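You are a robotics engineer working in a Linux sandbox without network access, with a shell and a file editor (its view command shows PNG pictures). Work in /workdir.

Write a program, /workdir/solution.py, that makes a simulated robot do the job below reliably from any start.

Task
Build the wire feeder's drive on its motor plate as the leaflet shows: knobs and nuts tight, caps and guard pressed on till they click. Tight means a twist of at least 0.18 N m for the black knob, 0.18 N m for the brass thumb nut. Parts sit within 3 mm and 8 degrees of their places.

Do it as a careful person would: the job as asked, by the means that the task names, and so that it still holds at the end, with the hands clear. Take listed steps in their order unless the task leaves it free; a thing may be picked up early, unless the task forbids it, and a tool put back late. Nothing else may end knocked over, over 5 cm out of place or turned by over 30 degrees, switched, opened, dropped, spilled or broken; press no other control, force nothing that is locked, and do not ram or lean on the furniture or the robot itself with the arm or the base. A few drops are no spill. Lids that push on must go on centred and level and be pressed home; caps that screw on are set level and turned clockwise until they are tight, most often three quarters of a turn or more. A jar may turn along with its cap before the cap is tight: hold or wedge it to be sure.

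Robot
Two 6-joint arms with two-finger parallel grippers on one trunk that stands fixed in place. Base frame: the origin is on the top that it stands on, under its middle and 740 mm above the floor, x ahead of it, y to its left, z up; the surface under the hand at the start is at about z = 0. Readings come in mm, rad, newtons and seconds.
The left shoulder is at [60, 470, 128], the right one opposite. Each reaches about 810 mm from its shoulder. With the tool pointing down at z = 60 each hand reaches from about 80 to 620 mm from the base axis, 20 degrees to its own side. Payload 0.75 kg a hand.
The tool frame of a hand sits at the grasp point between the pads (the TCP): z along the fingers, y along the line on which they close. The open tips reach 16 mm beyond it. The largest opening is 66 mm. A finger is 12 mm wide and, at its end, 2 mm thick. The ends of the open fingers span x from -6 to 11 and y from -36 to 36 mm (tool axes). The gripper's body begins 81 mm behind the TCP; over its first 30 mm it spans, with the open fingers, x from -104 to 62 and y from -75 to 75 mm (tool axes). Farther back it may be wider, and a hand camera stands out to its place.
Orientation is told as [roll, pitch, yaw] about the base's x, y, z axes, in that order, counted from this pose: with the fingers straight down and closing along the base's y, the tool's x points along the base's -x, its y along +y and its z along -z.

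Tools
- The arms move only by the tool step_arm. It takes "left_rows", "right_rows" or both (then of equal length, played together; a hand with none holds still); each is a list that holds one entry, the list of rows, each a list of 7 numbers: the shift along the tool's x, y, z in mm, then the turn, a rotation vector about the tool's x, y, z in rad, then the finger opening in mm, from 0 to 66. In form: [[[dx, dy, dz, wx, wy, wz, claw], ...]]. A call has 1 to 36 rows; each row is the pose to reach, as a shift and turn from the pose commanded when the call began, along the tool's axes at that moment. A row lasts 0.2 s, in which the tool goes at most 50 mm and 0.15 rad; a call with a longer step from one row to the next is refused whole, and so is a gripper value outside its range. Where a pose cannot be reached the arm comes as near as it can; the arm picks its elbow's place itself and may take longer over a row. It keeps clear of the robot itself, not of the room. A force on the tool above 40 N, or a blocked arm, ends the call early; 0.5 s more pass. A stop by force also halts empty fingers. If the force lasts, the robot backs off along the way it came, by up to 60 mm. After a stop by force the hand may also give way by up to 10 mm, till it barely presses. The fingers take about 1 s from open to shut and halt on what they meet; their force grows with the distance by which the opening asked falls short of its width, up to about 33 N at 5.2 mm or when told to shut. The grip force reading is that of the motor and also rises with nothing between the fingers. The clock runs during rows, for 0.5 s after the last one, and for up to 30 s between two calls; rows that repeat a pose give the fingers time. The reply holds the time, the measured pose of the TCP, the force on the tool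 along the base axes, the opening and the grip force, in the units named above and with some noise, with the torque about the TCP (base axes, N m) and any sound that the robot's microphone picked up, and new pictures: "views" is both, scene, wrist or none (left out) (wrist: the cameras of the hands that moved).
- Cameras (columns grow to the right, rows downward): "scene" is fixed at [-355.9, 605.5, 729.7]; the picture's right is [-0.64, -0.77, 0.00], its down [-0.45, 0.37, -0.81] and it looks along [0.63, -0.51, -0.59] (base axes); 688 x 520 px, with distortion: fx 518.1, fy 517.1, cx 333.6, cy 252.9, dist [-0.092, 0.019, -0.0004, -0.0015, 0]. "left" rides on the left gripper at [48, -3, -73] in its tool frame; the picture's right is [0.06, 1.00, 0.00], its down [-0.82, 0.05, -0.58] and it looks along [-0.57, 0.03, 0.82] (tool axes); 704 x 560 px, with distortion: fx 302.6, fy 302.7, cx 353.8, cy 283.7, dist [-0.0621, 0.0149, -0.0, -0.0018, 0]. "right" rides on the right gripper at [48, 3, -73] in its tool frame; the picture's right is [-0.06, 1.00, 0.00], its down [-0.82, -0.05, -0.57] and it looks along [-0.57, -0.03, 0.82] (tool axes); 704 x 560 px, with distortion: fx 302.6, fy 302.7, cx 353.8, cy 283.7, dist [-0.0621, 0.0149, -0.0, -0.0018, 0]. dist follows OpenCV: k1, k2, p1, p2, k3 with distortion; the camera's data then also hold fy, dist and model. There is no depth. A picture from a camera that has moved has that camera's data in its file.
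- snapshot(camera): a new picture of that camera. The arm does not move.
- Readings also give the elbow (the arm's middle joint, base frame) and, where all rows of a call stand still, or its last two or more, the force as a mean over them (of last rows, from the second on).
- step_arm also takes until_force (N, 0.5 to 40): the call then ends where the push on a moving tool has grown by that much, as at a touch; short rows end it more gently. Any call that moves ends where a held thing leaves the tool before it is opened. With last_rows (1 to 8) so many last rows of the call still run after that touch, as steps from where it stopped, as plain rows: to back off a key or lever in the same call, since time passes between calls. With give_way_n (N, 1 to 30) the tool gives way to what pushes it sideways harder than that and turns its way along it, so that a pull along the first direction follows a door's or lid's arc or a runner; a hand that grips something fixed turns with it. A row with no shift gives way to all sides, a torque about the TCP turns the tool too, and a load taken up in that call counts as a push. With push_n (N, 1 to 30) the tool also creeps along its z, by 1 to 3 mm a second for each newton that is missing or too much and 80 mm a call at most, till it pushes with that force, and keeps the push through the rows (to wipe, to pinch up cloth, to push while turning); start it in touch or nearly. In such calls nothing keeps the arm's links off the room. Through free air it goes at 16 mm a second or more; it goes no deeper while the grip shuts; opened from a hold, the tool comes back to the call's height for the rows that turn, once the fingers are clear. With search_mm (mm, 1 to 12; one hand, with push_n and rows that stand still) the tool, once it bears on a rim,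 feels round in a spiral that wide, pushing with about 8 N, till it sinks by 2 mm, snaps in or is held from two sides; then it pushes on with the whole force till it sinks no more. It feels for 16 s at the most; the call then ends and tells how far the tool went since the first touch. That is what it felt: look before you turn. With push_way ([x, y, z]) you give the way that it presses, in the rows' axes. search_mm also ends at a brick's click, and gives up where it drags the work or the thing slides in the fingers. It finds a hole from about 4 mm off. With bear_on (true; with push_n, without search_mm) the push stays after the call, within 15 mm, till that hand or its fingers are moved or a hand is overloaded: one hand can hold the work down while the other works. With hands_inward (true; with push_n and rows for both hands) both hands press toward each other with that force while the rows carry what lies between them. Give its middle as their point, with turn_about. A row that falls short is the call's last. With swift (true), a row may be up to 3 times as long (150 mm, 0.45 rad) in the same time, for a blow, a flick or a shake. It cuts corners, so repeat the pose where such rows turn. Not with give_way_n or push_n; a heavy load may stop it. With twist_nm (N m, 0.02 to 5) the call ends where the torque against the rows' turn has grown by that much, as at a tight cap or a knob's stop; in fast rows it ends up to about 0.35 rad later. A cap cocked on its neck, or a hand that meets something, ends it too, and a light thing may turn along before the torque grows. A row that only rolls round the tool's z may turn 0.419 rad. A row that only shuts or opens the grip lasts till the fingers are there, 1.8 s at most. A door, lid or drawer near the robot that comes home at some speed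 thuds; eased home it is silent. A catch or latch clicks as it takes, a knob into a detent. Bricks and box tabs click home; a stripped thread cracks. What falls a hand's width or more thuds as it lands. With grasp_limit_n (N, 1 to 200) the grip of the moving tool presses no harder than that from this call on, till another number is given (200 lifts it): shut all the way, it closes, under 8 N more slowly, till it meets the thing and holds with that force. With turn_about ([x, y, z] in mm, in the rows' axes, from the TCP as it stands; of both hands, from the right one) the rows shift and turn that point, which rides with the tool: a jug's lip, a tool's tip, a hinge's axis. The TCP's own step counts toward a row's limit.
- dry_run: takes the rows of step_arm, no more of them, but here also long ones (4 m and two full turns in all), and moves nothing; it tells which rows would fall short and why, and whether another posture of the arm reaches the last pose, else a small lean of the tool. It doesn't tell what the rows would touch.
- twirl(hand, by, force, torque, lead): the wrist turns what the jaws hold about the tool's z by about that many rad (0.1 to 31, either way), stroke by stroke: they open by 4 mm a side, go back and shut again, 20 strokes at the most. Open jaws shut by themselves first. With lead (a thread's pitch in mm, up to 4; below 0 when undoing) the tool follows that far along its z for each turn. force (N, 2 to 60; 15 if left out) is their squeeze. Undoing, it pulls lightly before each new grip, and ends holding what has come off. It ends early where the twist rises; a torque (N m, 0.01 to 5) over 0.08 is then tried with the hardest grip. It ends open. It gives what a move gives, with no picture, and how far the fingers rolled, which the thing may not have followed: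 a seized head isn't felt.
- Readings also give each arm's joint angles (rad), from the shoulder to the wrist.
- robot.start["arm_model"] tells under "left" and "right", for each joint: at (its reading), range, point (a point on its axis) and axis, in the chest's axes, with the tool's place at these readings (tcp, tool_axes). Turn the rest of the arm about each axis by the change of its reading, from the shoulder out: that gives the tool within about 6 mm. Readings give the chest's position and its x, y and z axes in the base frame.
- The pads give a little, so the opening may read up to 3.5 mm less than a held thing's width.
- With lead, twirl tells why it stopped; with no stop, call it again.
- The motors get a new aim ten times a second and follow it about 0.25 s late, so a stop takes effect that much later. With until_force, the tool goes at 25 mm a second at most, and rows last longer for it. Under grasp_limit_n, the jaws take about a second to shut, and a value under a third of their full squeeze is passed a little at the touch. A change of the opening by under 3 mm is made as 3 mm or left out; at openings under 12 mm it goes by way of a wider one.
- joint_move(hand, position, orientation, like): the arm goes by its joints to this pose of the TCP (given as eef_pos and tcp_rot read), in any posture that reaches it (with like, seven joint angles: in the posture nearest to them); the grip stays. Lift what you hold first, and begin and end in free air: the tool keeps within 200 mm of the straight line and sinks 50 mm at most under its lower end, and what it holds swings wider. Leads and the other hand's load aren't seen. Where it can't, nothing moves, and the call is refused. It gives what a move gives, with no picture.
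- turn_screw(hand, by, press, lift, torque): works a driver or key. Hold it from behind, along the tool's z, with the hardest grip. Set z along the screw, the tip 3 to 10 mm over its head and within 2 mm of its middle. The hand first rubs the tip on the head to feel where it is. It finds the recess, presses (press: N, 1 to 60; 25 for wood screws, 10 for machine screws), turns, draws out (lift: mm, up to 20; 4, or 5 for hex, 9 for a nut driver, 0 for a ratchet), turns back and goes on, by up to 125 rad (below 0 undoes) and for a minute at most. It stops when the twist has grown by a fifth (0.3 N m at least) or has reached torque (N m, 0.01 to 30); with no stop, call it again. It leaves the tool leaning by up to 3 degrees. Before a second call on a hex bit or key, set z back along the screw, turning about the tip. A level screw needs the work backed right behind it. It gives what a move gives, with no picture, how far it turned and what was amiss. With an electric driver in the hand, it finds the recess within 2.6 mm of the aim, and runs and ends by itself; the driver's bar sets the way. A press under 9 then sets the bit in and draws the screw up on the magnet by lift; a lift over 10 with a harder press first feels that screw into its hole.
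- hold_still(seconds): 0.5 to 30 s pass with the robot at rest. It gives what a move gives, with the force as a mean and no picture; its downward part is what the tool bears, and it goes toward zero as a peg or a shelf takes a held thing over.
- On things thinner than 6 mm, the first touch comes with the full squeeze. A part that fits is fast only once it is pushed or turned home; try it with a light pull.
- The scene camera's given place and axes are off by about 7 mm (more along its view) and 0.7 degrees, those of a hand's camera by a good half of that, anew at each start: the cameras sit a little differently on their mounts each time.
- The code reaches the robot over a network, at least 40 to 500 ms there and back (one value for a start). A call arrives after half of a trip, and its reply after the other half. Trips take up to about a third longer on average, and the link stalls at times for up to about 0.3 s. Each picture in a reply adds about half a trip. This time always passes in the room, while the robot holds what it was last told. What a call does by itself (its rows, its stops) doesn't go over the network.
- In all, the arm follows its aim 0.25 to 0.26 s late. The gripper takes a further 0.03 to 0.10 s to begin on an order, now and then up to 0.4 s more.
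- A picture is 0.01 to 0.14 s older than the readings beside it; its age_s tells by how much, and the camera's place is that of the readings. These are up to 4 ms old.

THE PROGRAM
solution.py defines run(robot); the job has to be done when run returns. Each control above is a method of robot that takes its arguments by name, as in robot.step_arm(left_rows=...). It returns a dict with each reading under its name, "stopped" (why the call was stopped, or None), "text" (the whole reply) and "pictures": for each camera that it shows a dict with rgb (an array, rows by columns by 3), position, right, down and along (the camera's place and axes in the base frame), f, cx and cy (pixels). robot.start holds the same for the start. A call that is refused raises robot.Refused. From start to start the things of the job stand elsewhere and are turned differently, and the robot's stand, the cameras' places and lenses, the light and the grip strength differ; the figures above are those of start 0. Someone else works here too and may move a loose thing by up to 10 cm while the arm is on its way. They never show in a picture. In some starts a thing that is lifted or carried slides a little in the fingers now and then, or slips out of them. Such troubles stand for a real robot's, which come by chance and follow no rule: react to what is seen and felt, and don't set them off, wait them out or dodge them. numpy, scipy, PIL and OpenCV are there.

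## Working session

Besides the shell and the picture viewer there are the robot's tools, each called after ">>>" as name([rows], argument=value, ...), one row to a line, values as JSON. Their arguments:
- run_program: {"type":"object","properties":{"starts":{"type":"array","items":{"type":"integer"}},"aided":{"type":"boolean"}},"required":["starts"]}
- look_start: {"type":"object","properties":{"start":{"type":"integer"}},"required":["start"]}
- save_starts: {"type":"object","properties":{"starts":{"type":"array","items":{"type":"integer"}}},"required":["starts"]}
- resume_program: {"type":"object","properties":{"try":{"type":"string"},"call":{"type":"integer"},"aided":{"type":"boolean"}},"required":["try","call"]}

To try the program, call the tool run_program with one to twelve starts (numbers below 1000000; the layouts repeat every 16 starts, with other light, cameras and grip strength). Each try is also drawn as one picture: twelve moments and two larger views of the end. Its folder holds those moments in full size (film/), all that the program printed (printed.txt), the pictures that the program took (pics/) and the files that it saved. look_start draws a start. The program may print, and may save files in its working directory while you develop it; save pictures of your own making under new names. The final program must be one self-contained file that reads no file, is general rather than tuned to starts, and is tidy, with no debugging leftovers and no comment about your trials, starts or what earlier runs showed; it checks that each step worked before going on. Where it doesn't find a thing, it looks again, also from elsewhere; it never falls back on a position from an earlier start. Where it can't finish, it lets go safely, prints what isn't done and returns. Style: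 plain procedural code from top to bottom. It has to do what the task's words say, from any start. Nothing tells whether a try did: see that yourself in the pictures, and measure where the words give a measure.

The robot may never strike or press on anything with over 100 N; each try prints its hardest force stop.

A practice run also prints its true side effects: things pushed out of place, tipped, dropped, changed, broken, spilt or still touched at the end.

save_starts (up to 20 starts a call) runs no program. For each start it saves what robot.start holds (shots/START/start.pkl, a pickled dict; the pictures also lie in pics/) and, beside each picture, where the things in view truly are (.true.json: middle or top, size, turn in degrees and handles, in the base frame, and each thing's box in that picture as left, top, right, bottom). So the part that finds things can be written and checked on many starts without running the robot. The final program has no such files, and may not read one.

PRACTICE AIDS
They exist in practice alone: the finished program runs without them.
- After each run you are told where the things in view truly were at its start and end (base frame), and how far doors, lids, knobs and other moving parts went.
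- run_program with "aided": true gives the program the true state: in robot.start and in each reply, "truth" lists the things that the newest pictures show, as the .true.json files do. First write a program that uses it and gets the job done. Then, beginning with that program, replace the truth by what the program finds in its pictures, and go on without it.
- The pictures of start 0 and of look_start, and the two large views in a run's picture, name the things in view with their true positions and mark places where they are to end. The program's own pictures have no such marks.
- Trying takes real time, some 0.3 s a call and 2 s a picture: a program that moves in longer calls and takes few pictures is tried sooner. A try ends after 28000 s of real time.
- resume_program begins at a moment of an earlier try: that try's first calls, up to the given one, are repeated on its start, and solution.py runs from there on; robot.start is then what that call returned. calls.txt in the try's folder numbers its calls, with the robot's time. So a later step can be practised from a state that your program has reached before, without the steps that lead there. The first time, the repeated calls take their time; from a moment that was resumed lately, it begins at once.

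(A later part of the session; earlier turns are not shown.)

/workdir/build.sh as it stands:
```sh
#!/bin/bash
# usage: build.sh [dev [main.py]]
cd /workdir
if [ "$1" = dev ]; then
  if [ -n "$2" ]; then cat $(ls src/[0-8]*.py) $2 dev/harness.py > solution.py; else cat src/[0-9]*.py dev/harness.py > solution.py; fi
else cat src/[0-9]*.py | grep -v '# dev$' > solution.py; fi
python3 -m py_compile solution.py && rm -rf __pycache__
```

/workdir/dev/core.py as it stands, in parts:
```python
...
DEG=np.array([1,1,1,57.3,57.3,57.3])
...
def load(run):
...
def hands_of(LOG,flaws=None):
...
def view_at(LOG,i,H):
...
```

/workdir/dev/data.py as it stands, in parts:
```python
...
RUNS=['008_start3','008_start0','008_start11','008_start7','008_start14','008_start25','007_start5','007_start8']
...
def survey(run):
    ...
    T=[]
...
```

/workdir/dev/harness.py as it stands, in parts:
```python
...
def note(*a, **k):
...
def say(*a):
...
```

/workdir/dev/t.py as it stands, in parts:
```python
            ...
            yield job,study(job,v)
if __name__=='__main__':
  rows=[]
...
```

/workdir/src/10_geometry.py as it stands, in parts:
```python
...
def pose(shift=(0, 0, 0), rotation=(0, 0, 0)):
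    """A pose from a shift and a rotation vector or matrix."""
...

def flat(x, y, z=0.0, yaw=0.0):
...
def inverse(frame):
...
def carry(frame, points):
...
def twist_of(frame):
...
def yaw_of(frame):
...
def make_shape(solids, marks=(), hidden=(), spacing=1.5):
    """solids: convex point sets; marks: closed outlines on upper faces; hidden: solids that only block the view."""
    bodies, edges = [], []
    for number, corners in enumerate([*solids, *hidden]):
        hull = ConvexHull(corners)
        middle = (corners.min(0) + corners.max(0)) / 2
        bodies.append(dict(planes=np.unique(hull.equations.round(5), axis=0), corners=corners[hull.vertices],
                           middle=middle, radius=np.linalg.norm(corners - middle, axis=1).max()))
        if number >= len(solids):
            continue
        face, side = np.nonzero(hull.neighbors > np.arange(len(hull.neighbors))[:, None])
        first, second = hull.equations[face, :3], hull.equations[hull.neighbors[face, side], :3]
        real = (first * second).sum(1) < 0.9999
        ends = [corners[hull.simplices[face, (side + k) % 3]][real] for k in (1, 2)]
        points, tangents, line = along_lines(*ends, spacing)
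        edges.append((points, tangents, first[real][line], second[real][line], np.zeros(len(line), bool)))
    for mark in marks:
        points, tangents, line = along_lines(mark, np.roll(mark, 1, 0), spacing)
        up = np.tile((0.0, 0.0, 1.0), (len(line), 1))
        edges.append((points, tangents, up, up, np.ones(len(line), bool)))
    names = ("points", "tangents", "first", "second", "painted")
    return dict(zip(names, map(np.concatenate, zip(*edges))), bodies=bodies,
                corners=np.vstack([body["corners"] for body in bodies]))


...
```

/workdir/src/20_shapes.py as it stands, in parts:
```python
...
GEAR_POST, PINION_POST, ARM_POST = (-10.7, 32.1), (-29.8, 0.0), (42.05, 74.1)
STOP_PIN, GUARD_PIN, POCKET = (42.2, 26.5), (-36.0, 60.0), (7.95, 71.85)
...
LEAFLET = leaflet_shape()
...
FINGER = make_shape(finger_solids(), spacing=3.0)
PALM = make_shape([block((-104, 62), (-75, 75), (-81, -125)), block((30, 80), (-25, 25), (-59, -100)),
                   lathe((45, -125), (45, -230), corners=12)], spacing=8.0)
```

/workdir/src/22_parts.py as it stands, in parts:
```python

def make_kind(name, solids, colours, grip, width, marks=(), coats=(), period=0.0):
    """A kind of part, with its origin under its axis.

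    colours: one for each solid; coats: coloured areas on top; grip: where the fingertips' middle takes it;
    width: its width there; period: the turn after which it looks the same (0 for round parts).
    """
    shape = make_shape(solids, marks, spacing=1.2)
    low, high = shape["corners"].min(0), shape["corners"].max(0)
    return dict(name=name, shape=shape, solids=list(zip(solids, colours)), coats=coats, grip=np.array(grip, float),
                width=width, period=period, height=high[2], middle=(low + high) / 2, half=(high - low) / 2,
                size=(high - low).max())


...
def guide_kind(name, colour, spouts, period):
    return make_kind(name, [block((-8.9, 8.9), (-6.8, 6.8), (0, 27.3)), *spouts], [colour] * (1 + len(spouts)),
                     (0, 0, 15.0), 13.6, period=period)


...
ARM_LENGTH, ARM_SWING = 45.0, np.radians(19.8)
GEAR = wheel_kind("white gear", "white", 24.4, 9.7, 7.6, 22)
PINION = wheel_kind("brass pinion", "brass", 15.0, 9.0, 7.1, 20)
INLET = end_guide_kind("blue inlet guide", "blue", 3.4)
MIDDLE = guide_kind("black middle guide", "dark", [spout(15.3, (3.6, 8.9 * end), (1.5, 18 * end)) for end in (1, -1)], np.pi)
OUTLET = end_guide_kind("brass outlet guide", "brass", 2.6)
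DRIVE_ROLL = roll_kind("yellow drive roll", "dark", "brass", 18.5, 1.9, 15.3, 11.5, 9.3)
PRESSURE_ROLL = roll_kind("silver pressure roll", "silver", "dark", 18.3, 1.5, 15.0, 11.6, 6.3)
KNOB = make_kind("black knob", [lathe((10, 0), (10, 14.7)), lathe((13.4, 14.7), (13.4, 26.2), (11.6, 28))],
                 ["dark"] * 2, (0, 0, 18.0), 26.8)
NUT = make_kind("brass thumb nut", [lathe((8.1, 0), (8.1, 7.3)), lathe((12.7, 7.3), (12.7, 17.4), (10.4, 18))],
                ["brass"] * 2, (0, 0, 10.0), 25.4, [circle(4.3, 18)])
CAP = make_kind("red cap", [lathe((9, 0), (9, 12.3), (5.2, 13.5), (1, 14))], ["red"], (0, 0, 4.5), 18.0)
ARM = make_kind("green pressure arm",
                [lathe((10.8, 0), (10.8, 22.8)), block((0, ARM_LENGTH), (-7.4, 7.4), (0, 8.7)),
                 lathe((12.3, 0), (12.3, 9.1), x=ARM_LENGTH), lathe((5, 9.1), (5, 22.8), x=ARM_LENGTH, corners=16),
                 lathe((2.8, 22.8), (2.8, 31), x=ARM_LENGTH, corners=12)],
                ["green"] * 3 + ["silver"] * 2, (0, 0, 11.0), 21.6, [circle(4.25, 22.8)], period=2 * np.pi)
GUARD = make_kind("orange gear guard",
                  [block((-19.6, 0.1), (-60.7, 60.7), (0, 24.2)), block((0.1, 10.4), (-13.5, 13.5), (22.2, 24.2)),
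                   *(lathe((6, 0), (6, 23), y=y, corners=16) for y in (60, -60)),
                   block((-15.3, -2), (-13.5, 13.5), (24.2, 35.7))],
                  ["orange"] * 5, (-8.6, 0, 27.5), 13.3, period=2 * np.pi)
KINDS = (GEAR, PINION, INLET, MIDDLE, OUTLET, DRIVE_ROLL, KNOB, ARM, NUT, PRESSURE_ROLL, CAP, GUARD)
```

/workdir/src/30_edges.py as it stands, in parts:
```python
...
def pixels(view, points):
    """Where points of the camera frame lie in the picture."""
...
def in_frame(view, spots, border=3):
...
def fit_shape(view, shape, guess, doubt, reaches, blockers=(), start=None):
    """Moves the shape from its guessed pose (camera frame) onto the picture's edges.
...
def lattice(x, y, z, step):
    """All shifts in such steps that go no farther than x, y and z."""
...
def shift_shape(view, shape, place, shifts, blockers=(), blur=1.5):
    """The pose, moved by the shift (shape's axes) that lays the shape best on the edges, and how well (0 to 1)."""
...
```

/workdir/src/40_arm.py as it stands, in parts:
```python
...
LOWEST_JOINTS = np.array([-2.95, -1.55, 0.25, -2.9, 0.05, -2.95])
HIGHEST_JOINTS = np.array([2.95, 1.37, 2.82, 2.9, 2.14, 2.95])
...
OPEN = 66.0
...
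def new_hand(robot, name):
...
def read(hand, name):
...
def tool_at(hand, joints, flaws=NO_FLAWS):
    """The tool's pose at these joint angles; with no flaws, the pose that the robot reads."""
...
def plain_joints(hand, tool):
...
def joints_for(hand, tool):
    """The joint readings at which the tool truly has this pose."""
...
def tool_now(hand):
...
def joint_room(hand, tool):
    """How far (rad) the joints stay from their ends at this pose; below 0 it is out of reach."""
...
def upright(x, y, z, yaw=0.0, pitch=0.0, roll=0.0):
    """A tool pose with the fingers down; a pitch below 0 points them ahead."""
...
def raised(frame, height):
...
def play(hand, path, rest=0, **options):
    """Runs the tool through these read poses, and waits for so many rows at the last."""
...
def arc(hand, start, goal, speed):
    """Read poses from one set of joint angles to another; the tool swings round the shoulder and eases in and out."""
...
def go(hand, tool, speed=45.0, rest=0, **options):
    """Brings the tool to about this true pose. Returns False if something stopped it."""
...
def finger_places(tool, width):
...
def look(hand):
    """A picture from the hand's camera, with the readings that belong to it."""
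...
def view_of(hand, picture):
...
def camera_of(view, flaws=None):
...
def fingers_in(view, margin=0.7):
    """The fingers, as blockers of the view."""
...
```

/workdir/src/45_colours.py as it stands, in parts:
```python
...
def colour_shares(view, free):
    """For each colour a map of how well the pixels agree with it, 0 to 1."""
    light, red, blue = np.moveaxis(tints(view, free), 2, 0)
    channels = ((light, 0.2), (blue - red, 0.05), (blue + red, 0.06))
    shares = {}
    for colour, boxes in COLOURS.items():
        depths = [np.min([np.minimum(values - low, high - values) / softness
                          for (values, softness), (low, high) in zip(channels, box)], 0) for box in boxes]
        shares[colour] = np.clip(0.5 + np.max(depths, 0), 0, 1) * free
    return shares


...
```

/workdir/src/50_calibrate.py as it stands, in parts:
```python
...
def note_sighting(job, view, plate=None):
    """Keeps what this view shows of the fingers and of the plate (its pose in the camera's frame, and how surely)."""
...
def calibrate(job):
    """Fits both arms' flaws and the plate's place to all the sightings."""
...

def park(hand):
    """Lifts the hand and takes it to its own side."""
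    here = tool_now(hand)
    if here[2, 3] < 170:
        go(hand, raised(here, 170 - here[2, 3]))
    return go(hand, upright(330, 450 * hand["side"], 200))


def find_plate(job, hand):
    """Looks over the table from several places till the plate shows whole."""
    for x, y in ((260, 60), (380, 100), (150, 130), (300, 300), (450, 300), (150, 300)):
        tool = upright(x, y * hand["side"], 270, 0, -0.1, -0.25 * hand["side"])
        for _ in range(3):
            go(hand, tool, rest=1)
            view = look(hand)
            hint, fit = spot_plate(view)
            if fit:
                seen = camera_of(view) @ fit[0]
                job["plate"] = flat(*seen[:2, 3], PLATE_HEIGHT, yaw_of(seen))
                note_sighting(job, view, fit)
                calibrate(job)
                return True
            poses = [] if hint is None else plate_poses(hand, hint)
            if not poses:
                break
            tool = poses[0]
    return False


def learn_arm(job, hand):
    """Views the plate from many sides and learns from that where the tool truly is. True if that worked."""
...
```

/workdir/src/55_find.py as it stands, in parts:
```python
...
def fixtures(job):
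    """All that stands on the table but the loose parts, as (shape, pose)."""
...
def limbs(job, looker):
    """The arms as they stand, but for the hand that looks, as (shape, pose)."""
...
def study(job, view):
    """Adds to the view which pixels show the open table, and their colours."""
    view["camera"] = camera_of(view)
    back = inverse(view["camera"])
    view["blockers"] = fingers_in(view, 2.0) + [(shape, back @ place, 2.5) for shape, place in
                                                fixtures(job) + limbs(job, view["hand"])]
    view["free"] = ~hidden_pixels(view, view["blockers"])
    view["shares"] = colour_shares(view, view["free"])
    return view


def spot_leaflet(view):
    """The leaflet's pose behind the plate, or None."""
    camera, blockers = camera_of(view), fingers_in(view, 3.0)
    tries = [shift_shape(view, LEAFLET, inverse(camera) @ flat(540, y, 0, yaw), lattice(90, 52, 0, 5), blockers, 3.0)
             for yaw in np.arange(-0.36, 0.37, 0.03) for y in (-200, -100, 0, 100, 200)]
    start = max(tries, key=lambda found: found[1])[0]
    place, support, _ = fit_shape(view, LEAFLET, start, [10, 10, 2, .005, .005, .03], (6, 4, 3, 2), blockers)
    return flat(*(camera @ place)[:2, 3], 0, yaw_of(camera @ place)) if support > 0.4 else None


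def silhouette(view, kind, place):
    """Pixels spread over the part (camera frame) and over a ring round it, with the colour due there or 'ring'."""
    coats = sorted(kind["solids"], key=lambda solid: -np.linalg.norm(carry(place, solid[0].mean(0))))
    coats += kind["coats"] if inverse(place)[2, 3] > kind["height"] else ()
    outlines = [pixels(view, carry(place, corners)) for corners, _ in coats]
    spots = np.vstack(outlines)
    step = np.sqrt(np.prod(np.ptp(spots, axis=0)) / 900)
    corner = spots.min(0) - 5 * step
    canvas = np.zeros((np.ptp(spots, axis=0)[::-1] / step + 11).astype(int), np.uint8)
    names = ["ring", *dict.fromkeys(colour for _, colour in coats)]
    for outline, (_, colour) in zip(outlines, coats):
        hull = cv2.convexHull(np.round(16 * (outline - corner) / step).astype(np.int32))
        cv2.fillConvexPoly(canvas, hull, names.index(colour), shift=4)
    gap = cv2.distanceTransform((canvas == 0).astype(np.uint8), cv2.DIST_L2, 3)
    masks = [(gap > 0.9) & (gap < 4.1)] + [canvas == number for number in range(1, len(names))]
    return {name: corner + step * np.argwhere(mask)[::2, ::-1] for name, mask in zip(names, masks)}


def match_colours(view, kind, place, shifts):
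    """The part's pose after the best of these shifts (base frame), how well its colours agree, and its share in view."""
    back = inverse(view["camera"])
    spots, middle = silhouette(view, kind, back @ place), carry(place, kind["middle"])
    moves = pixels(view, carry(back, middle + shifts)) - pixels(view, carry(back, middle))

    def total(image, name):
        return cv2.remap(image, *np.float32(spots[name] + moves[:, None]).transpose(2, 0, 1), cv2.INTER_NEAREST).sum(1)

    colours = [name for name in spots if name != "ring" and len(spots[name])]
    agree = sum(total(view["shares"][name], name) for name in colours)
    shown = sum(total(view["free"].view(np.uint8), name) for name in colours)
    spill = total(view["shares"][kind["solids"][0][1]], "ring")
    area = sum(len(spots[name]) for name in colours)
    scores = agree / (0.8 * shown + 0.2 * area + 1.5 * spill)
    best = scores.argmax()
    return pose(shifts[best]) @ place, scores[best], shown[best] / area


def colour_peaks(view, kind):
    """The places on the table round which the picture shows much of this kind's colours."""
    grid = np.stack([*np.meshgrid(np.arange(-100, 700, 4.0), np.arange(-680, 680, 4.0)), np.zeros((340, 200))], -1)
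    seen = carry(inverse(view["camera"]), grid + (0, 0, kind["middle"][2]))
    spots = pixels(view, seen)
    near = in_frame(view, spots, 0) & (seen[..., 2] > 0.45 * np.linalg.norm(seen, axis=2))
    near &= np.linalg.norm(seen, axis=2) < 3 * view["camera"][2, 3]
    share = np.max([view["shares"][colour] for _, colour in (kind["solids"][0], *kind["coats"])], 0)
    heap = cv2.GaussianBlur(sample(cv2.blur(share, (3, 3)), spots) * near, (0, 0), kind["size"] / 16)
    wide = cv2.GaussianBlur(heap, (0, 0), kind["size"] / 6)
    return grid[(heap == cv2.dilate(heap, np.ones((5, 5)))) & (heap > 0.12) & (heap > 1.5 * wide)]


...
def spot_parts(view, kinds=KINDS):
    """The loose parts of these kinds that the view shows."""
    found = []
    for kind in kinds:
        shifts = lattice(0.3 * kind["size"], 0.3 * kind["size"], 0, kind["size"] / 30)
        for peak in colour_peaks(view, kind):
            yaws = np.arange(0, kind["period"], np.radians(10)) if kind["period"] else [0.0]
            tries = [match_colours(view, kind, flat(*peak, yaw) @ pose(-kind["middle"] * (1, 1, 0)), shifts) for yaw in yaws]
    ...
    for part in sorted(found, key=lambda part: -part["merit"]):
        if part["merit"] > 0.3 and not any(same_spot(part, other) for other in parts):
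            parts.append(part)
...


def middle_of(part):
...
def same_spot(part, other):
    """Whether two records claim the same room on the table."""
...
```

View /tmp/det_008_start14.png

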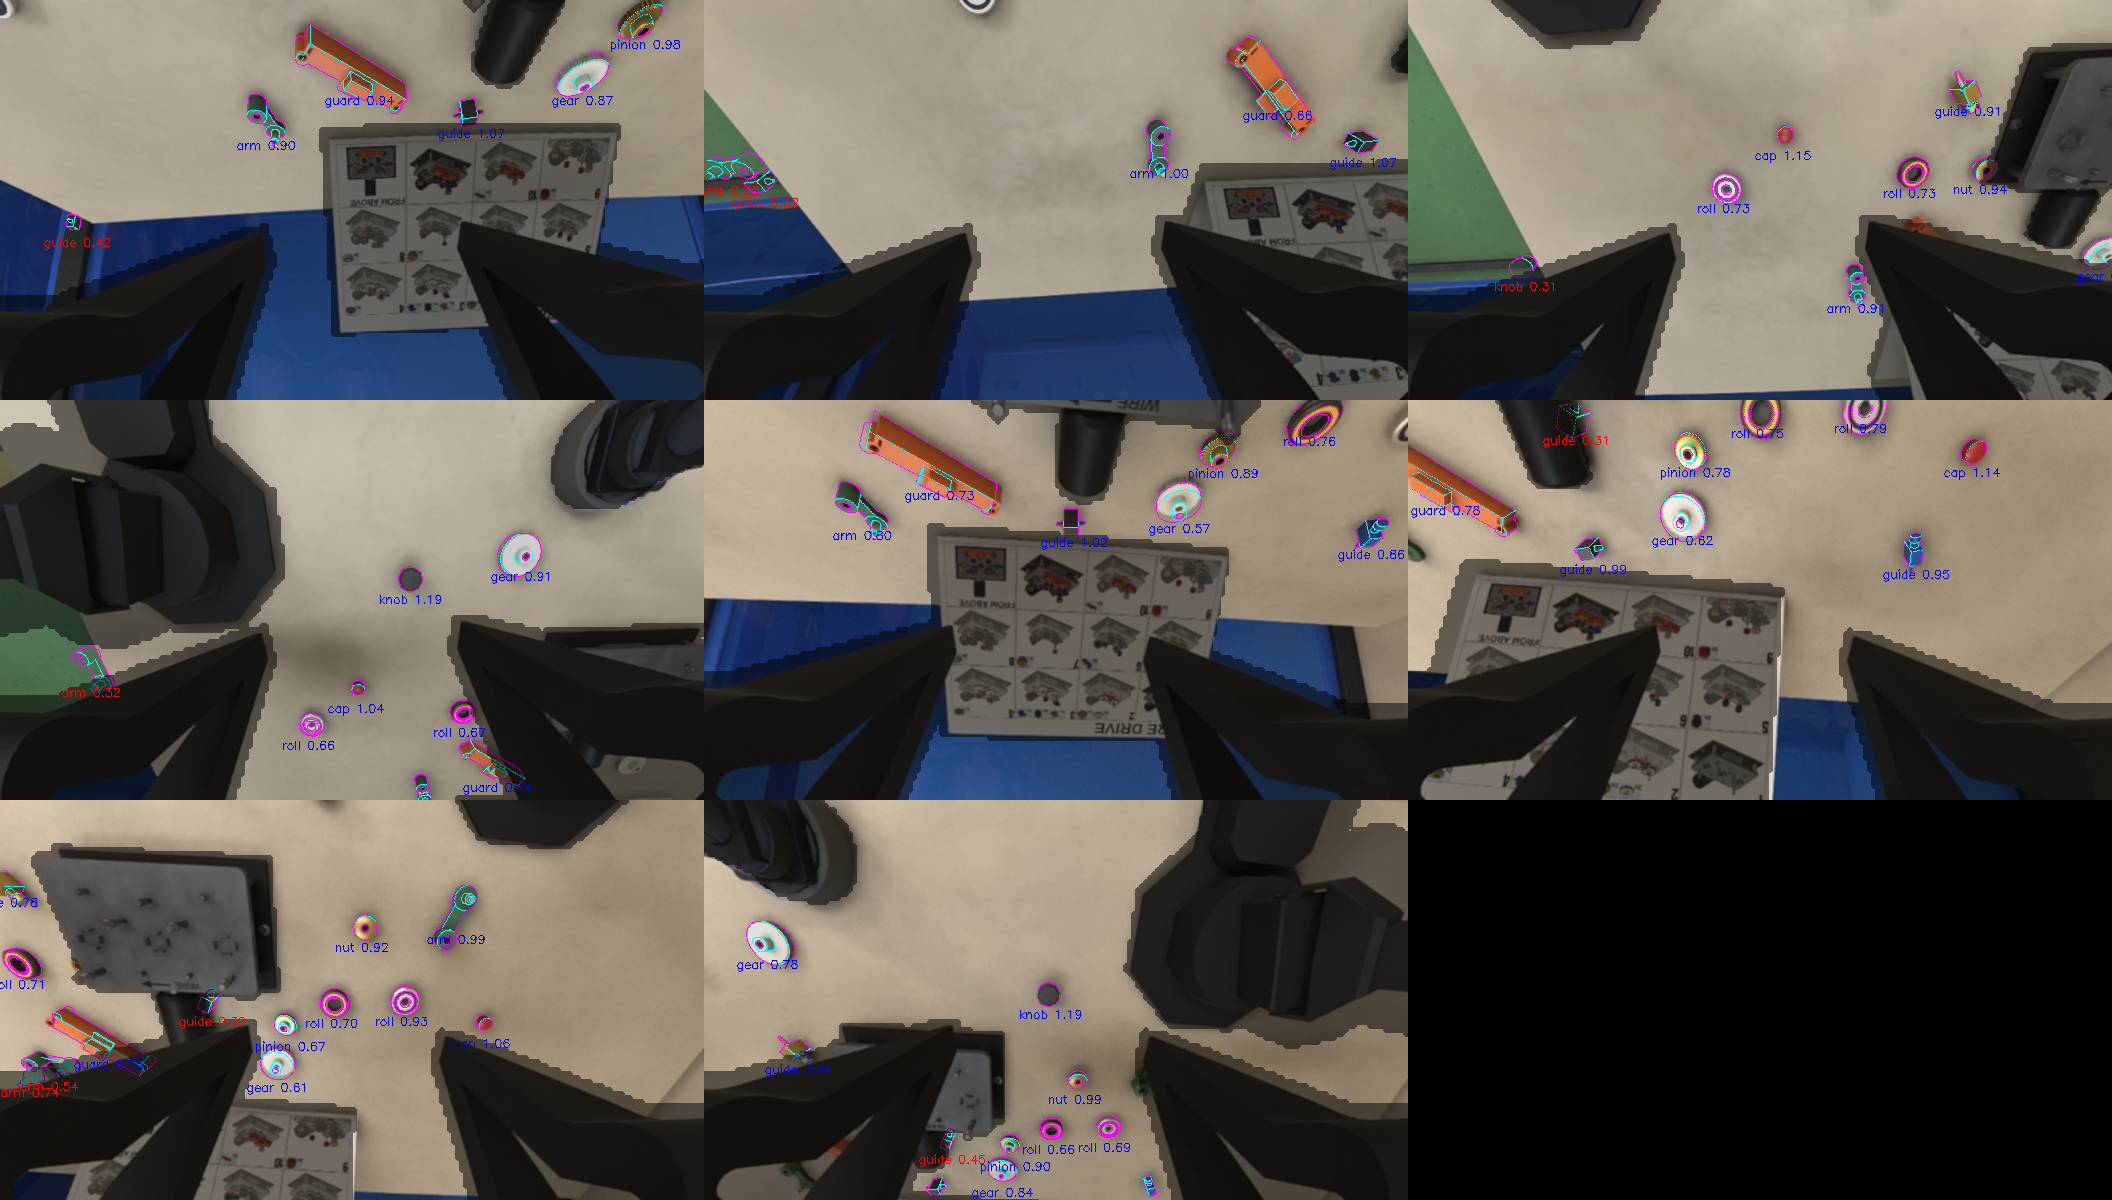

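```bash
cd /workdir && python3 - <<'EOF'
s=open('src/10_geometry.py').read()
s=s.replace("""    names = ("points", "tangents", "first", "second", "painted")
    return dict(zip(names, map(np.concatenate, zip(*edges))), bodies=bodies,
                corners=np.vstack([body["corners"] for body in bodies]))
""","""    return gather_shape(edges, bodies)


def gather_shape(edges, bodies):
    corners = np.vstack([body["corners"] for body in bodies])
    return dict(zip(("points", "tangents", "first", "second", "painted"), map(np.concatenate, zip(*edges))),
                bodies=bodies, corners=corners, radius=np.linalg.norm(corners, axis=1).max())


def join_shapes(things):
    \"\"\"One shape made of these (shape, pose).\"\"\"
    edges, bodies = [], []
    for shape, place in things:
        turned = [shape[name] @ place[:3, :3].T for name in ("tangents", "first", "second")]
        edges.append((carry(place, shape["points"]), *turned, shape["painted"]))
        bodies += [dict(body, planes=body["planes"] @ inverse(place), corners=carry(place, body["corners"]),
                        middle=carry(place, body["middle"])) for body in shape["bodies"]]
    return gather_shape(edges, bodies)


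def gap_to(shape, points, enough):
    \"\"\"About how near the points come to the shape; below 0 one is inside.\"\"\"
    points = points[(points ** 2).sum(1) < (shape["radius"] + max(enough, 0)) ** 2]
    for body in shape["bodies"] if len(points) else ():
        near = points[((points - body["middle"]) ** 2).sum(1) < (body["radius"] + max(enough, 0)) ** 2]
        if len(near):
            enough = min(enough, (near @ body["planes"][:, :3].T + body["planes"][:, 3]).max(1).min())
    return enough


def clearance(movers, things, enough):
    \"\"\"The least gap between two lists of (shape, pose), or enough if it is wider.\"\"\"
    for shape, place in movers:
        for other, spot in things:
            if np.linalg.norm(place[:3, 3] - spot[:3, 3]) < shape["radius"] + other["radius"] + enough:
                relative = inverse(spot) @ place
                enough = gap_to(other, carry(relative, shape["points"]), enough)
                enough = gap_to(shape, carry(inverse(relative), other["points"][::3]), enough)
    return enough
""")
open('src/10_geometry.py','w').write(s)

s=open('src/45_colours.py').read()
s=s.replace("""        shares[colour] = np.clip(0.5 + np.max(depths, 0), 0, 1) * free
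    return shares
""","""        shares[colour] = np.clip(0.5 + np.max(depths, 0), 0, 1) * free
    return dict(shares, any=np.max(list(shares.values()), 0))
""")
open('src/45_colours.py','w').write(s)

s=open('src/55_find.py').read()
s=s.replace("""total(view["shares"][kind["solids"][0][1]], "ring")""","""total(view["shares"]["any"], "ring")""")
s=s.replace("""    grid = np.stack([*np.meshgrid(np.arange(-100, 700, 4.0), np.arange(-680, 680, 4.0)), np.zeros((340, 200))], -1)
""","""    grid = np.stack(np.meshgrid(np.arange(-120, 720, 4.0), np.arange(-680, 680, 4.0), 0.0), -1)[:, :, 0]
""")
s=s.replace("""    return grid[(heap == cv2.dilate(heap, np.ones((5, 5)))) & (heap > 0.12) & (heap > 1.5 * wide)]
""","""    peaks = grid[(heap == cv2.dilate(heap, np.ones((5, 5)))) & (heap > 0.12) & (heap > 1.5 * wide)]
    return peaks[(peaks[:, 0] < 675) & (np.abs(peaks[:, 1]) < 630)]
""")
a=s.index("def spot_leaflet"); b=s.index("def silhouette")
s=s[:a]+'''def spot_leaflet(views):
    """The pose behind the plate at which the leaflet agrees best with all these views, or None."""
    def fit(view, place, reaches):
        seen = inverse(camera_of(view)) @ place
        seen, support, _ = fit_shape(view, LEAFLET, seen, [10, 10, 2, .005, .005, .03], reaches, fingers_in(view, 3.0))
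        return flat(*(camera_of(view) @ seen)[:2, 3], 0, yaw_of(camera_of(view) @ seen)), support

    places = []
    for view in sorted(views, key=lambda view: -camera_of(view)[0, 2])[:2]:
        camera = camera_of(view)
        for y in np.arange(-240, 241, 80):
            tries = [shift_shape(view, LEAFLET, inverse(camera) @ flat(540, y, 0, yaw), lattice(90, 42, 0, 6),
                                 fingers_in(view, 3.0), 3.0) for yaw in np.arange(-0.3, 0.31, 0.03)]
            places.append(fit(view, camera @ max(tries, key=lambda found: found[1])[0], (6, 4, 3, 2))[0])
    supports = [sorted(fit(view, place, (6, 4, 2))[1] for view in views) for place in places]
    best = np.argmax(np.sum(supports, 1))
    return places[best] if supports[best][-1] > 0.45 else None


'''+s[b:]
s=s.replace("""if part["merit"] > 0.3 and not""","""if part["merit"] > 0.4 and part["shown"] > 0.55 and not""")
s+='''

def take_stock(job, view):
    """Brings the list of loose parts up to date with this view. Returns the parts that it shows."""
    found = spot_parts(study(job, view))
    kept = []
    for part in job["loose"]:
        rivals = [other for other in found if same_spot(part, other)]
        seen = carry(inverse(view["camera"]), middle_of(part))
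        if rivals:
            if part["clarity"] > 1.5 * max(other["clarity"] for other in rivals):
                kept.append(part)
        elif not in_frame(view, pixels(view, seen)) or not 0 < seen[2] < np.linalg.norm(seen) < 420:
            kept.append(part)
        else:
            _, colour, shown = match_colours(view, part["kind"], part["place"], lattice(8, 8, 0, 2))
            if shown < 0.9 or (colour > 0.4 and view["f"] / np.linalg.norm(seen) < part["clarity"]):
                kept.append(part)
    job["loose"] = kept + [part for part in found if not any(same_spot(part, other) for other in kept)]
    return found


def survey_views(job, stations):
    """Pictures of the table by each hand from these (x, y, z, yaw, pitch) on its own side."""
    views = []
    for hand in job["hands"].values():
        for x, y, z, yaw, pitch in stations:
            travel(job, hand, upright(x, y * hand["side"], z, yaw * hand["side"], pitch))
            views.append(look(hand))
            views[-1]["limbs"] = limbs(job, hand)
        park(job, hand)
    return views
'''
s=s.replace("""fixtures(job) + limbs(job, view["hand"])]""","""fixtures(job) + (view.get("limbs") or limbs(job, view["hand"]))]""")
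open('src/55_find.py','w').write(s)
EOF
cd dev && cat > det.py <<'EOF'
from data import *
def views_of(run):
    LOG,N=load(run); jb=N[-1][1]; H=hands_of(LOG,jb[2]); job=dict(hands=H,plate=jb[1],mounted=[],leaflet=None,loose=[]); V=[]
    for n,a,k in N:
        if a[0]=='survey':
            for h in H.values(): h['reading']=LOG[n-1][2]
            v=view_at(LOG,n-1,H); v['limbs']=limbs(job,v['hand']); V.append(v)
    job['leaflet']=spot_leaflet(V)
    return job,V
if __name__=='__main__':
  for r in RUNS[int(sys.argv[1])::2]:
    T=survey(r)[3]; t0=time.time(); job,V=views_of(r); t1=time.time()
    for v in V: take_stock(job,v)
    out=[]
    for p in job['loose']:
        m=middle_of(p); t=min(T,key=lambda t:np.hypot(*(m[:2]-t['centre'][:2]))); d=np.hypot(*(m[:2]-t['centre'][:2]))
        if not (d<15 and t['name']==p['kind']['name']): out.append((p['kind']['name'],t['name'] if d<15 else '?',m[:2].round().tolist(),round(p['merit'],2),round(p['clarity'],2)))
    print(r,round(t1-t0),round(time.time()-t1),twist_of(job['leaflet'])*DEG,[sum(p['kind'] is k for p in job['loose']) for k in KINDS]); print('   ',str(out).replace('np.float64',''))
EOF
export OMP_NUM_THREADS=1; (python3 det.py 0 & python3 det.py 1; wait)
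```

```text
008_start3 3 9 [481.64 -72.57   0.     0.     0.    -0.49] [2, 1, 1, 1, 1, 2, 2, 2, 2, 2, 2, 1]
    [('orange gear guard', '?', [376.0, -220.0], (0.89), (0.61)), ('brass thumb nut', '?', [308.0, -267.0], (0.73), (0.66)), ('red cap', '?', [206.0, 123.0], (0.98), (0.71))]
008_start11 3 10 [526.16 104.55   0.     0.     0.     2.05] [2, 1, 1, 1, 1, 1, 2, 2, 3, 2, 2, 1]
    [('brass thumb nut', '?', [242.0, -206.0], (0.85), (0.7)), ('orange gear guard', '?', [411.0, -112.0], (0.85), (0.75)), ('brass thumb nut', 'yellow drive roll', [440.0, 112.0], (0.5), (0.52))]
008_start14 3 11 [527.05 104.26   0.     0.     0.    -1.97] [2, 1, 1, 2, 2, 2, 2, 2, 1, 2, 2, 1]
    [('brass outlet guide', 'brass thumb nut', [319.0, -32.0], (0.42), (0.12)), ('black middle guide', '?', [374.0, 116.0], (0.45), (0.12))]
007_start5 4 11 [532.56 -96.77   0.     0.     0.    -1.53] [2, 1, 1, 2, 1, 2, 2, 2, 2, 2, 2, 1]
    [('orange gear guard', '?', [358.0, -331.0], (0.9), (0.58)), ('red cap', '?', [455.0, 1.0], (1.01), (0.86)), ('black middle guide', '?', [389.0, -60.0], (0.42), (0.47)), ('brass thumb nut', '?', [408.0, -194.0], (0.79), (0.57))]
008_start0 4 11 [519.52  66.67   0.     0.     0.     2.89] [2, 1, 1, 1, 1, 2, 2, 2, 2, 2, 2, 1]
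    [('brass thumb nut', '?', [267.0, -103.0], (1.13), (0.69)), ('orange gear guard', '?', [379.0, -288.0], (0.64), (0.6)), ('red cap', '?', [177.0, -40.0], (0.89), (0.59))]
008_start7 3 11 [549.84   0.77   0.     0.     0.     1.13] [2, 1, 1, 1, 1, 2, 2, 2, 2, 2, 2, 1]
    [('brass thumb nut', '?', [244.0, -377.0], (0.76), (0.69)), ('orange gear guard', '?', [429.0, -181.0], (0.85), (0.59))]
008_start25 4 10 [ 531.01 -125.34    0.      0.      0.     -0.26] [2, 1, 1, 1, 1, 2, 2, 2, 2, 2, 2, 1]
    [('brass thumb nut', '?', [311.0, -287.0], (0.73), (0.65)), ('orange gear guard', '?', [441.0, -308.0], (0.58), (0.56))]
007_start8 4 12 [538.88 117.81   0.     0.     0.    -2.69] [2, 1, 1, 1, 1, 2, 2, 2, 2, 2, 2, 0]
    [('brass thumb nut', '?', [441.0, 20.0], (0.85), (0.47))]
```

```bash
cd /workdir && python3 - <<'EOF'
s=open('src/22_parts.py').read()
s+='''

def seat(kind, spot, side=1, z=0.0, yaw=0.0):
    return dict(kind=kind, place=flat(spot[0], side * spot[1], z, yaw), side=side)


def leaflet_steps():
    """The parts' places on the plate, step by step. Rolls and caps ride on the arms, and their places follow them."""
    pin = np.array(ARM_POST) - ARM_LENGTH * np.array([np.sin(ARM_SWING), np.cos(ARM_SWING)])
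    sides = (1, -1)
    return [[*(seat(GEAR, GEAR_POST, side) for side in sides), seat(PINION, PINION_POST)],
            [seat(MIDDLE, POCKET, 0, yaw=np.pi / 2), seat(INLET, POCKET, 1, yaw=-np.pi / 2),
             seat(OUTLET, POCKET, -1, yaw=np.pi / 2)],
            [seat(DRIVE_ROLL, GEAR_POST, side, 10.0) for side in sides],
            [seat(KNOB, GEAR_POST, side, 22.0) for side in sides],
            [seat(ARM, ARM_POST, side, yaw=-side * (np.pi / 2 + ARM_SWING)) for side in sides],
            [seat(NUT, ARM_POST, side, 23.0) for side in sides],
            [seat(PRESSURE_ROLL, pin, side, 9.2) for side in sides],
            [seat(CAP, pin, side, 22.0) for side in sides],
            [seat(GUARD, GUARD_PIN, 0)]]
'''
open('src/22_parts.py','w').write(s)

s=open('src/50_calibrate.py').read()
a=s.index("def park(hand)"); b=s.index("def find_plate")
s=s[:a]+'''def stow(hand):
    """Lifts the hand and takes it to its own side."""
    here = tool_now(hand)
    if here[2, 3] < 170:
        go(hand, raised(here, 170 - here[2, 3]))
    return go(hand, upright(330, 450 * hand["side"], 200))


'''+s[b:]
open('src/50_calibrate.py','w').write(s)
EOF
cat > src/60_handle.py <<'EOF'


# ---------------------------------------------------------------- moving among the things

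def obstacles(job, but=None):
    return fixtures(job) + [(part["kind"]["shape"], part["place"]) for part in job["loose"] if part is not but]


def hand_bodies(tool, width, held=None):
    """The hand and what it holds, as (shape, pose)."""
    bodies = [(PALM, tool), *((FINGER, place) for place in finger_places(tool, width))]
    return bodies + ([(held["kind"]["shape"], tool @ held["place"])] if held else [])


def travel(job, hand, goal, **options):
    """Takes the hand up, over everything that stands in the way, and down to this pose."""
    here, things = tool_now(hand), obstacles(job)
    width = hand["held"]["kind"]["width"] if hand["held"] else hand["claw"]

    def room(stations):
        joints = [np.clip(joints_for(hand, tool), LOWEST_JOINTS - 0.05, HIGHEST_JOINTS + 0.05) for tool in stations]
        gap = 20.0
        for start, end in zip(joints, joints[1:]):
            for place in [tool_at(hand, start), *arc(hand, start, end, 30.0)]:
                tool = tool_at(hand, plain_joints(hand, place), hand["flaws"])
                gap = clearance(hand_bodies(tool, width, hand["held"]), things, gap)
        return gap

    best = None
    for height in np.arange(max(85, min(here[2, 3], goal[2, 3])), 330, 20):
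        start, end = (raised(tool, max(0, height - tool[2, 3])) for tool in (here, goal))
        detour = pose((290, 270 * hand["side"], height), end[:3, :3])
        for stations in ([start, end], [start, detour, end]):
            gap = room(stations)
            if best is None or gap > best[0] + 0.5:
                best = gap, stations
        if best[0] > 19:
            break
    for tool in best[1]:
        if np.abs(tool - here).max() > 1 and np.abs(tool - goal).max() > 1 and not go(hand, tool):
            return False
    return go(hand, goal, **options)


def park(job, hand):
    hand["claw"] = hand["claw"] if hand["held"] else OPEN
    home = upright(330, 450 * hand["side"], 200)
    return np.linalg.norm(tool_now(hand)[:3, 3] - home[:3, 3]) < 30 or travel(job, hand, home)


def lower(hand, start, goal, step=2.5, rest=1, **options):
    """Moves the tool slowly and straight between two true poses."""
    count = int(np.clip(np.ceil(np.linalg.norm(goal[:3, 3] - start[:3, 3]) / step), 1, 30))
    ends = [tool_at(hand, joints_for(hand, tool)) for tool in (start, goal)]
    change = twist_of(inverse(ends[0]) @ ends[1])
    path = [ends[0] @ pose(share * change[:3], share * change[3:]) for share in np.arange(1, count + 1) / count]
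    return not play(hand, path, rest, **options)["stopped"]


def grasp_on(kind, yaw, pitch=0.0):
    """The tool's pose in the part's frame, with the fingertips at its grip."""
    return pose(kind["grip"]) @ upright(0, 0, 0, yaw, pitch) @ pose((-kind["bite"], 0, -16))


def grasp_yaws(kind):
    return np.radians(np.arange(0, 360, 10)) if kind["closing"] is None else kind["closing"] + np.array([0, np.pi])


def ease(hand, tool):
    """How comfortably the arm takes this pose and one a little above it; below 0 it can't."""
    return min(joint_room(hand, tool), joint_room(hand, raised(tool, 40)) + 0.05)


def rate(hand, tool, width, things, wanted):
    """How good a grasping pose is: room for the fingers first, then comfort. None if it is out of the question."""
    comfort = ease(hand, tool)
    if comfort < 0.08:
        return None
    gap = clearance(hand_bodies(tool, width), things, wanted)
    return None if gap < -3 else gap - wanted + min(comfort, 0.5) - 0.15 * abs(joints_for(hand, tool)[5])
EOF
python3 - <<'EOF'
s=open('/workdir/src/22_parts.py').read()
s=s.replace("def make_kind(name, solids, colours, grip, width, marks=(), coats=(), period=0.0):","def make_kind(name, solids, colours, grip, width, marks=(), coats=(), period=0.0, closing=None):")
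s=s.replace("""    width: its width there; period: the turn after which it looks the same (0 for round parts).
""","""    width: its width there; period: the turn after which it looks the same (0 for round parts);
    closing: the hand's yaw at which the fingers meet its flat sides (None if any will do).
""")
s=s.replace("size=(high - low).max())","size=(high - low).max(), closing=closing, bite=0.5 if closing is None else 2.0)")
s=s.replace("(0, 0, 15.0), 13.6, period=period)","(0, 0, 15.0), 13.6, period=period, closing=0.0)")
s=s.replace("(-8.6, 0, 27.5), 13.3, period=2 * np.pi)","(-8.6, 0, 27.5), 13.3, period=2 * np.pi, closing=np.pi / 2)")
open('/workdir/src/22_parts.py','w').write(s)
EOF
cat > dev/main2.py <<'EOF'

STATIONS = ((260, 60, 270, 0, -0.75), (380, 290, 300, 0, -0.25), (260, 300, 310, 0, 0), (100, 270, 310, 0, 0.12))
def prepare(robot):
    job = dict(hands={name: new_hand(robot, name) for name in ("left", "right")}, sightings=[], plate=np.eye(4), loose=[], mounted=[], leaflet=None)
    left, right = job["hands"].values()
    for hand in (left, right):
        note_sighting(job, view_of(hand, robot.start["pictures"][hand["name"]]))
    calibrate(job)
    stow(left); stow(right)
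    if not find_plate(job, right):
        print('no plate'); return
    for hand in (right, left):
        say('learn', learn_arm(job, hand)); stow(hand)
    views = survey_views(job, STATIONS)
    job["leaflet"] = spot_leaflet(views)
    for view in views: take_stock(job, view)
    say(twist_of(job['plate']), [sum(p['kind'] is k for p in job['loose']) for k in KINDS])
    return job

def run(robot):
    job = prepare(robot)
    dump(job)
EOF
cat >> dev/harness.py <<'EOF'
def _plain(job):
    def part(p): return dict(p, kind=p['kind']['name'])
    return dict(plate=job['plate'], leaflet=job['leaflet'], loose=[part(p) for p in job['loose']], mounted=[part(p) for p in job['mounted']],
                hands={n: dict(flaws=h['flaws'], mount=h['mount'], claw=h['claw'], held=h['held'] and part(h['held'])) for n, h in job['hands'].items()})
def dump(job):
    note('state', _plain(job))
def restore(robot, state):
    by = {k['name']: k for k in KINDS}
    def part(p): return dict(p, kind=by[p['kind']])
    hands = {}
    for n, h in state['hands'].items():
        side = 1 if n == 'left' else -1
        hands[n] = dict(h, robot=robot, name=n, side=side, reading=robot.start, shoulder=np.array([60.0, 470.0 * side, 128.0]), held=h['held'] and part(h['held']))
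    return dict(hands=hands, sightings=[], plate=state['plate'], leaflet=state['leaflet'], loose=[part(p) for p in state['loose']], mounted=[part(p) for p in state['mounted']])
EOF
./build.sh dev dev/main2.py && echo ok
```

```text
ok
```

>>> run_program(starts=[3])

```text
start 3: the program ran to its end; ended at 191 s after 68 calls; force stops 0; side effects: none; picture: runs/009_start3/film.png
truly, at the start (base frame, mm): brass pinion middle [410.0, 355.0, 10.0], turned 70.0 degrees; blue inlet guide middle [117.0, 197.0, 14.0], turned 52.0 degrees; black middle guide middle [435.0, -315.0, 14.0], turned 75.0 degrees; brass outlet guide middle [235.0, -358.0, 14.0], turned -37.0 degrees; white gear middle [258.0, 246.0, 11.0], turned 159.0 degrees; yellow drive roll middle [407.0, -9.0, 6.0], turned -130.0 degrees; green pressure arm middle [398.0, -100.0, 16.0], turned -114.0 degrees; silver pressure roll middle [309.0, 67.0, 6.0], turned -155.0 degrees; white gear middle [377.0, -345.0, 11.0], turned -91.0 degrees; yellow drive roll middle [361.0, -443.0, 6.0], turned -33.0 degrees; green pressure arm middle [228.0, -430.0, 16.0], turned -135.0 degrees; silver pressure roll middle [81.0, -149.0, 6.0], turned -151.0 degrees; black knob middle [426.0, 164.0, 14.0], turned -61.0 degrees; red cap middle [108.0, 249.0, 7.0], turned -145.0 degrees; brass thumb nut middle [324.0, 1.0, 9.0], turned -116.0 degrees; black knob middle [225.0, -229.0, 14.0], turned -125.0 degrees
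truly, at the end (base frame, mm): brass pinion middle [410.0, 355.0, 10.0], turned 70.0 degrees; blue inlet guide middle [117.0, 197.0, 14.0], turned 52.0 degrees; black middle guide middle [435.0, -315.0, 14.0], turned 75.0 degrees; brass outlet guide middle [235.0, -358.0, 14.0], turned -37.0 degrees; white gear middle [258.0, 246.0, 11.0], turned 159.0 degrees; yellow drive roll middle [407.0, -9.0, 6.0], turned -130.0 degrees; green pressure arm middle [398.0, -100.0, 16.0], turned -114.0 degrees; silver pressure roll middle [309.0, 67.0, 6.0], turned -155.0 degrees; white gear middle [377.0, -345.0, 11.0], turned -91.0 degrees; yellow drive roll middle [361.0, -443.0, 6.0], turned -33.0 degrees; green pressure arm middle [228.0, -430.0, 16.0], turned -135.0 degrees; silver pressure roll middle [81.0, -149.0, 6.0], turned -151.0 degrees; black knob middle [426.0, 164.0, 14.0], turned -61.0 degrees; red cap middle [108.0, 249.0, 7.0], turned -145.0 degrees; brass thumb nut middle [324.0, 1.0, 9.0], turned -116.0 degrees; black knob middle [225.0, -229.0, 14.0], turned -125.0 degrees
[24] learn True
[47] learn True
[69] [211.74 -47.79  50.     0.     0.    -0.  ] [2, 1, 1, 1, 1, 2, 2, 2, 2, 2, 2, 1]
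cpu 25
```

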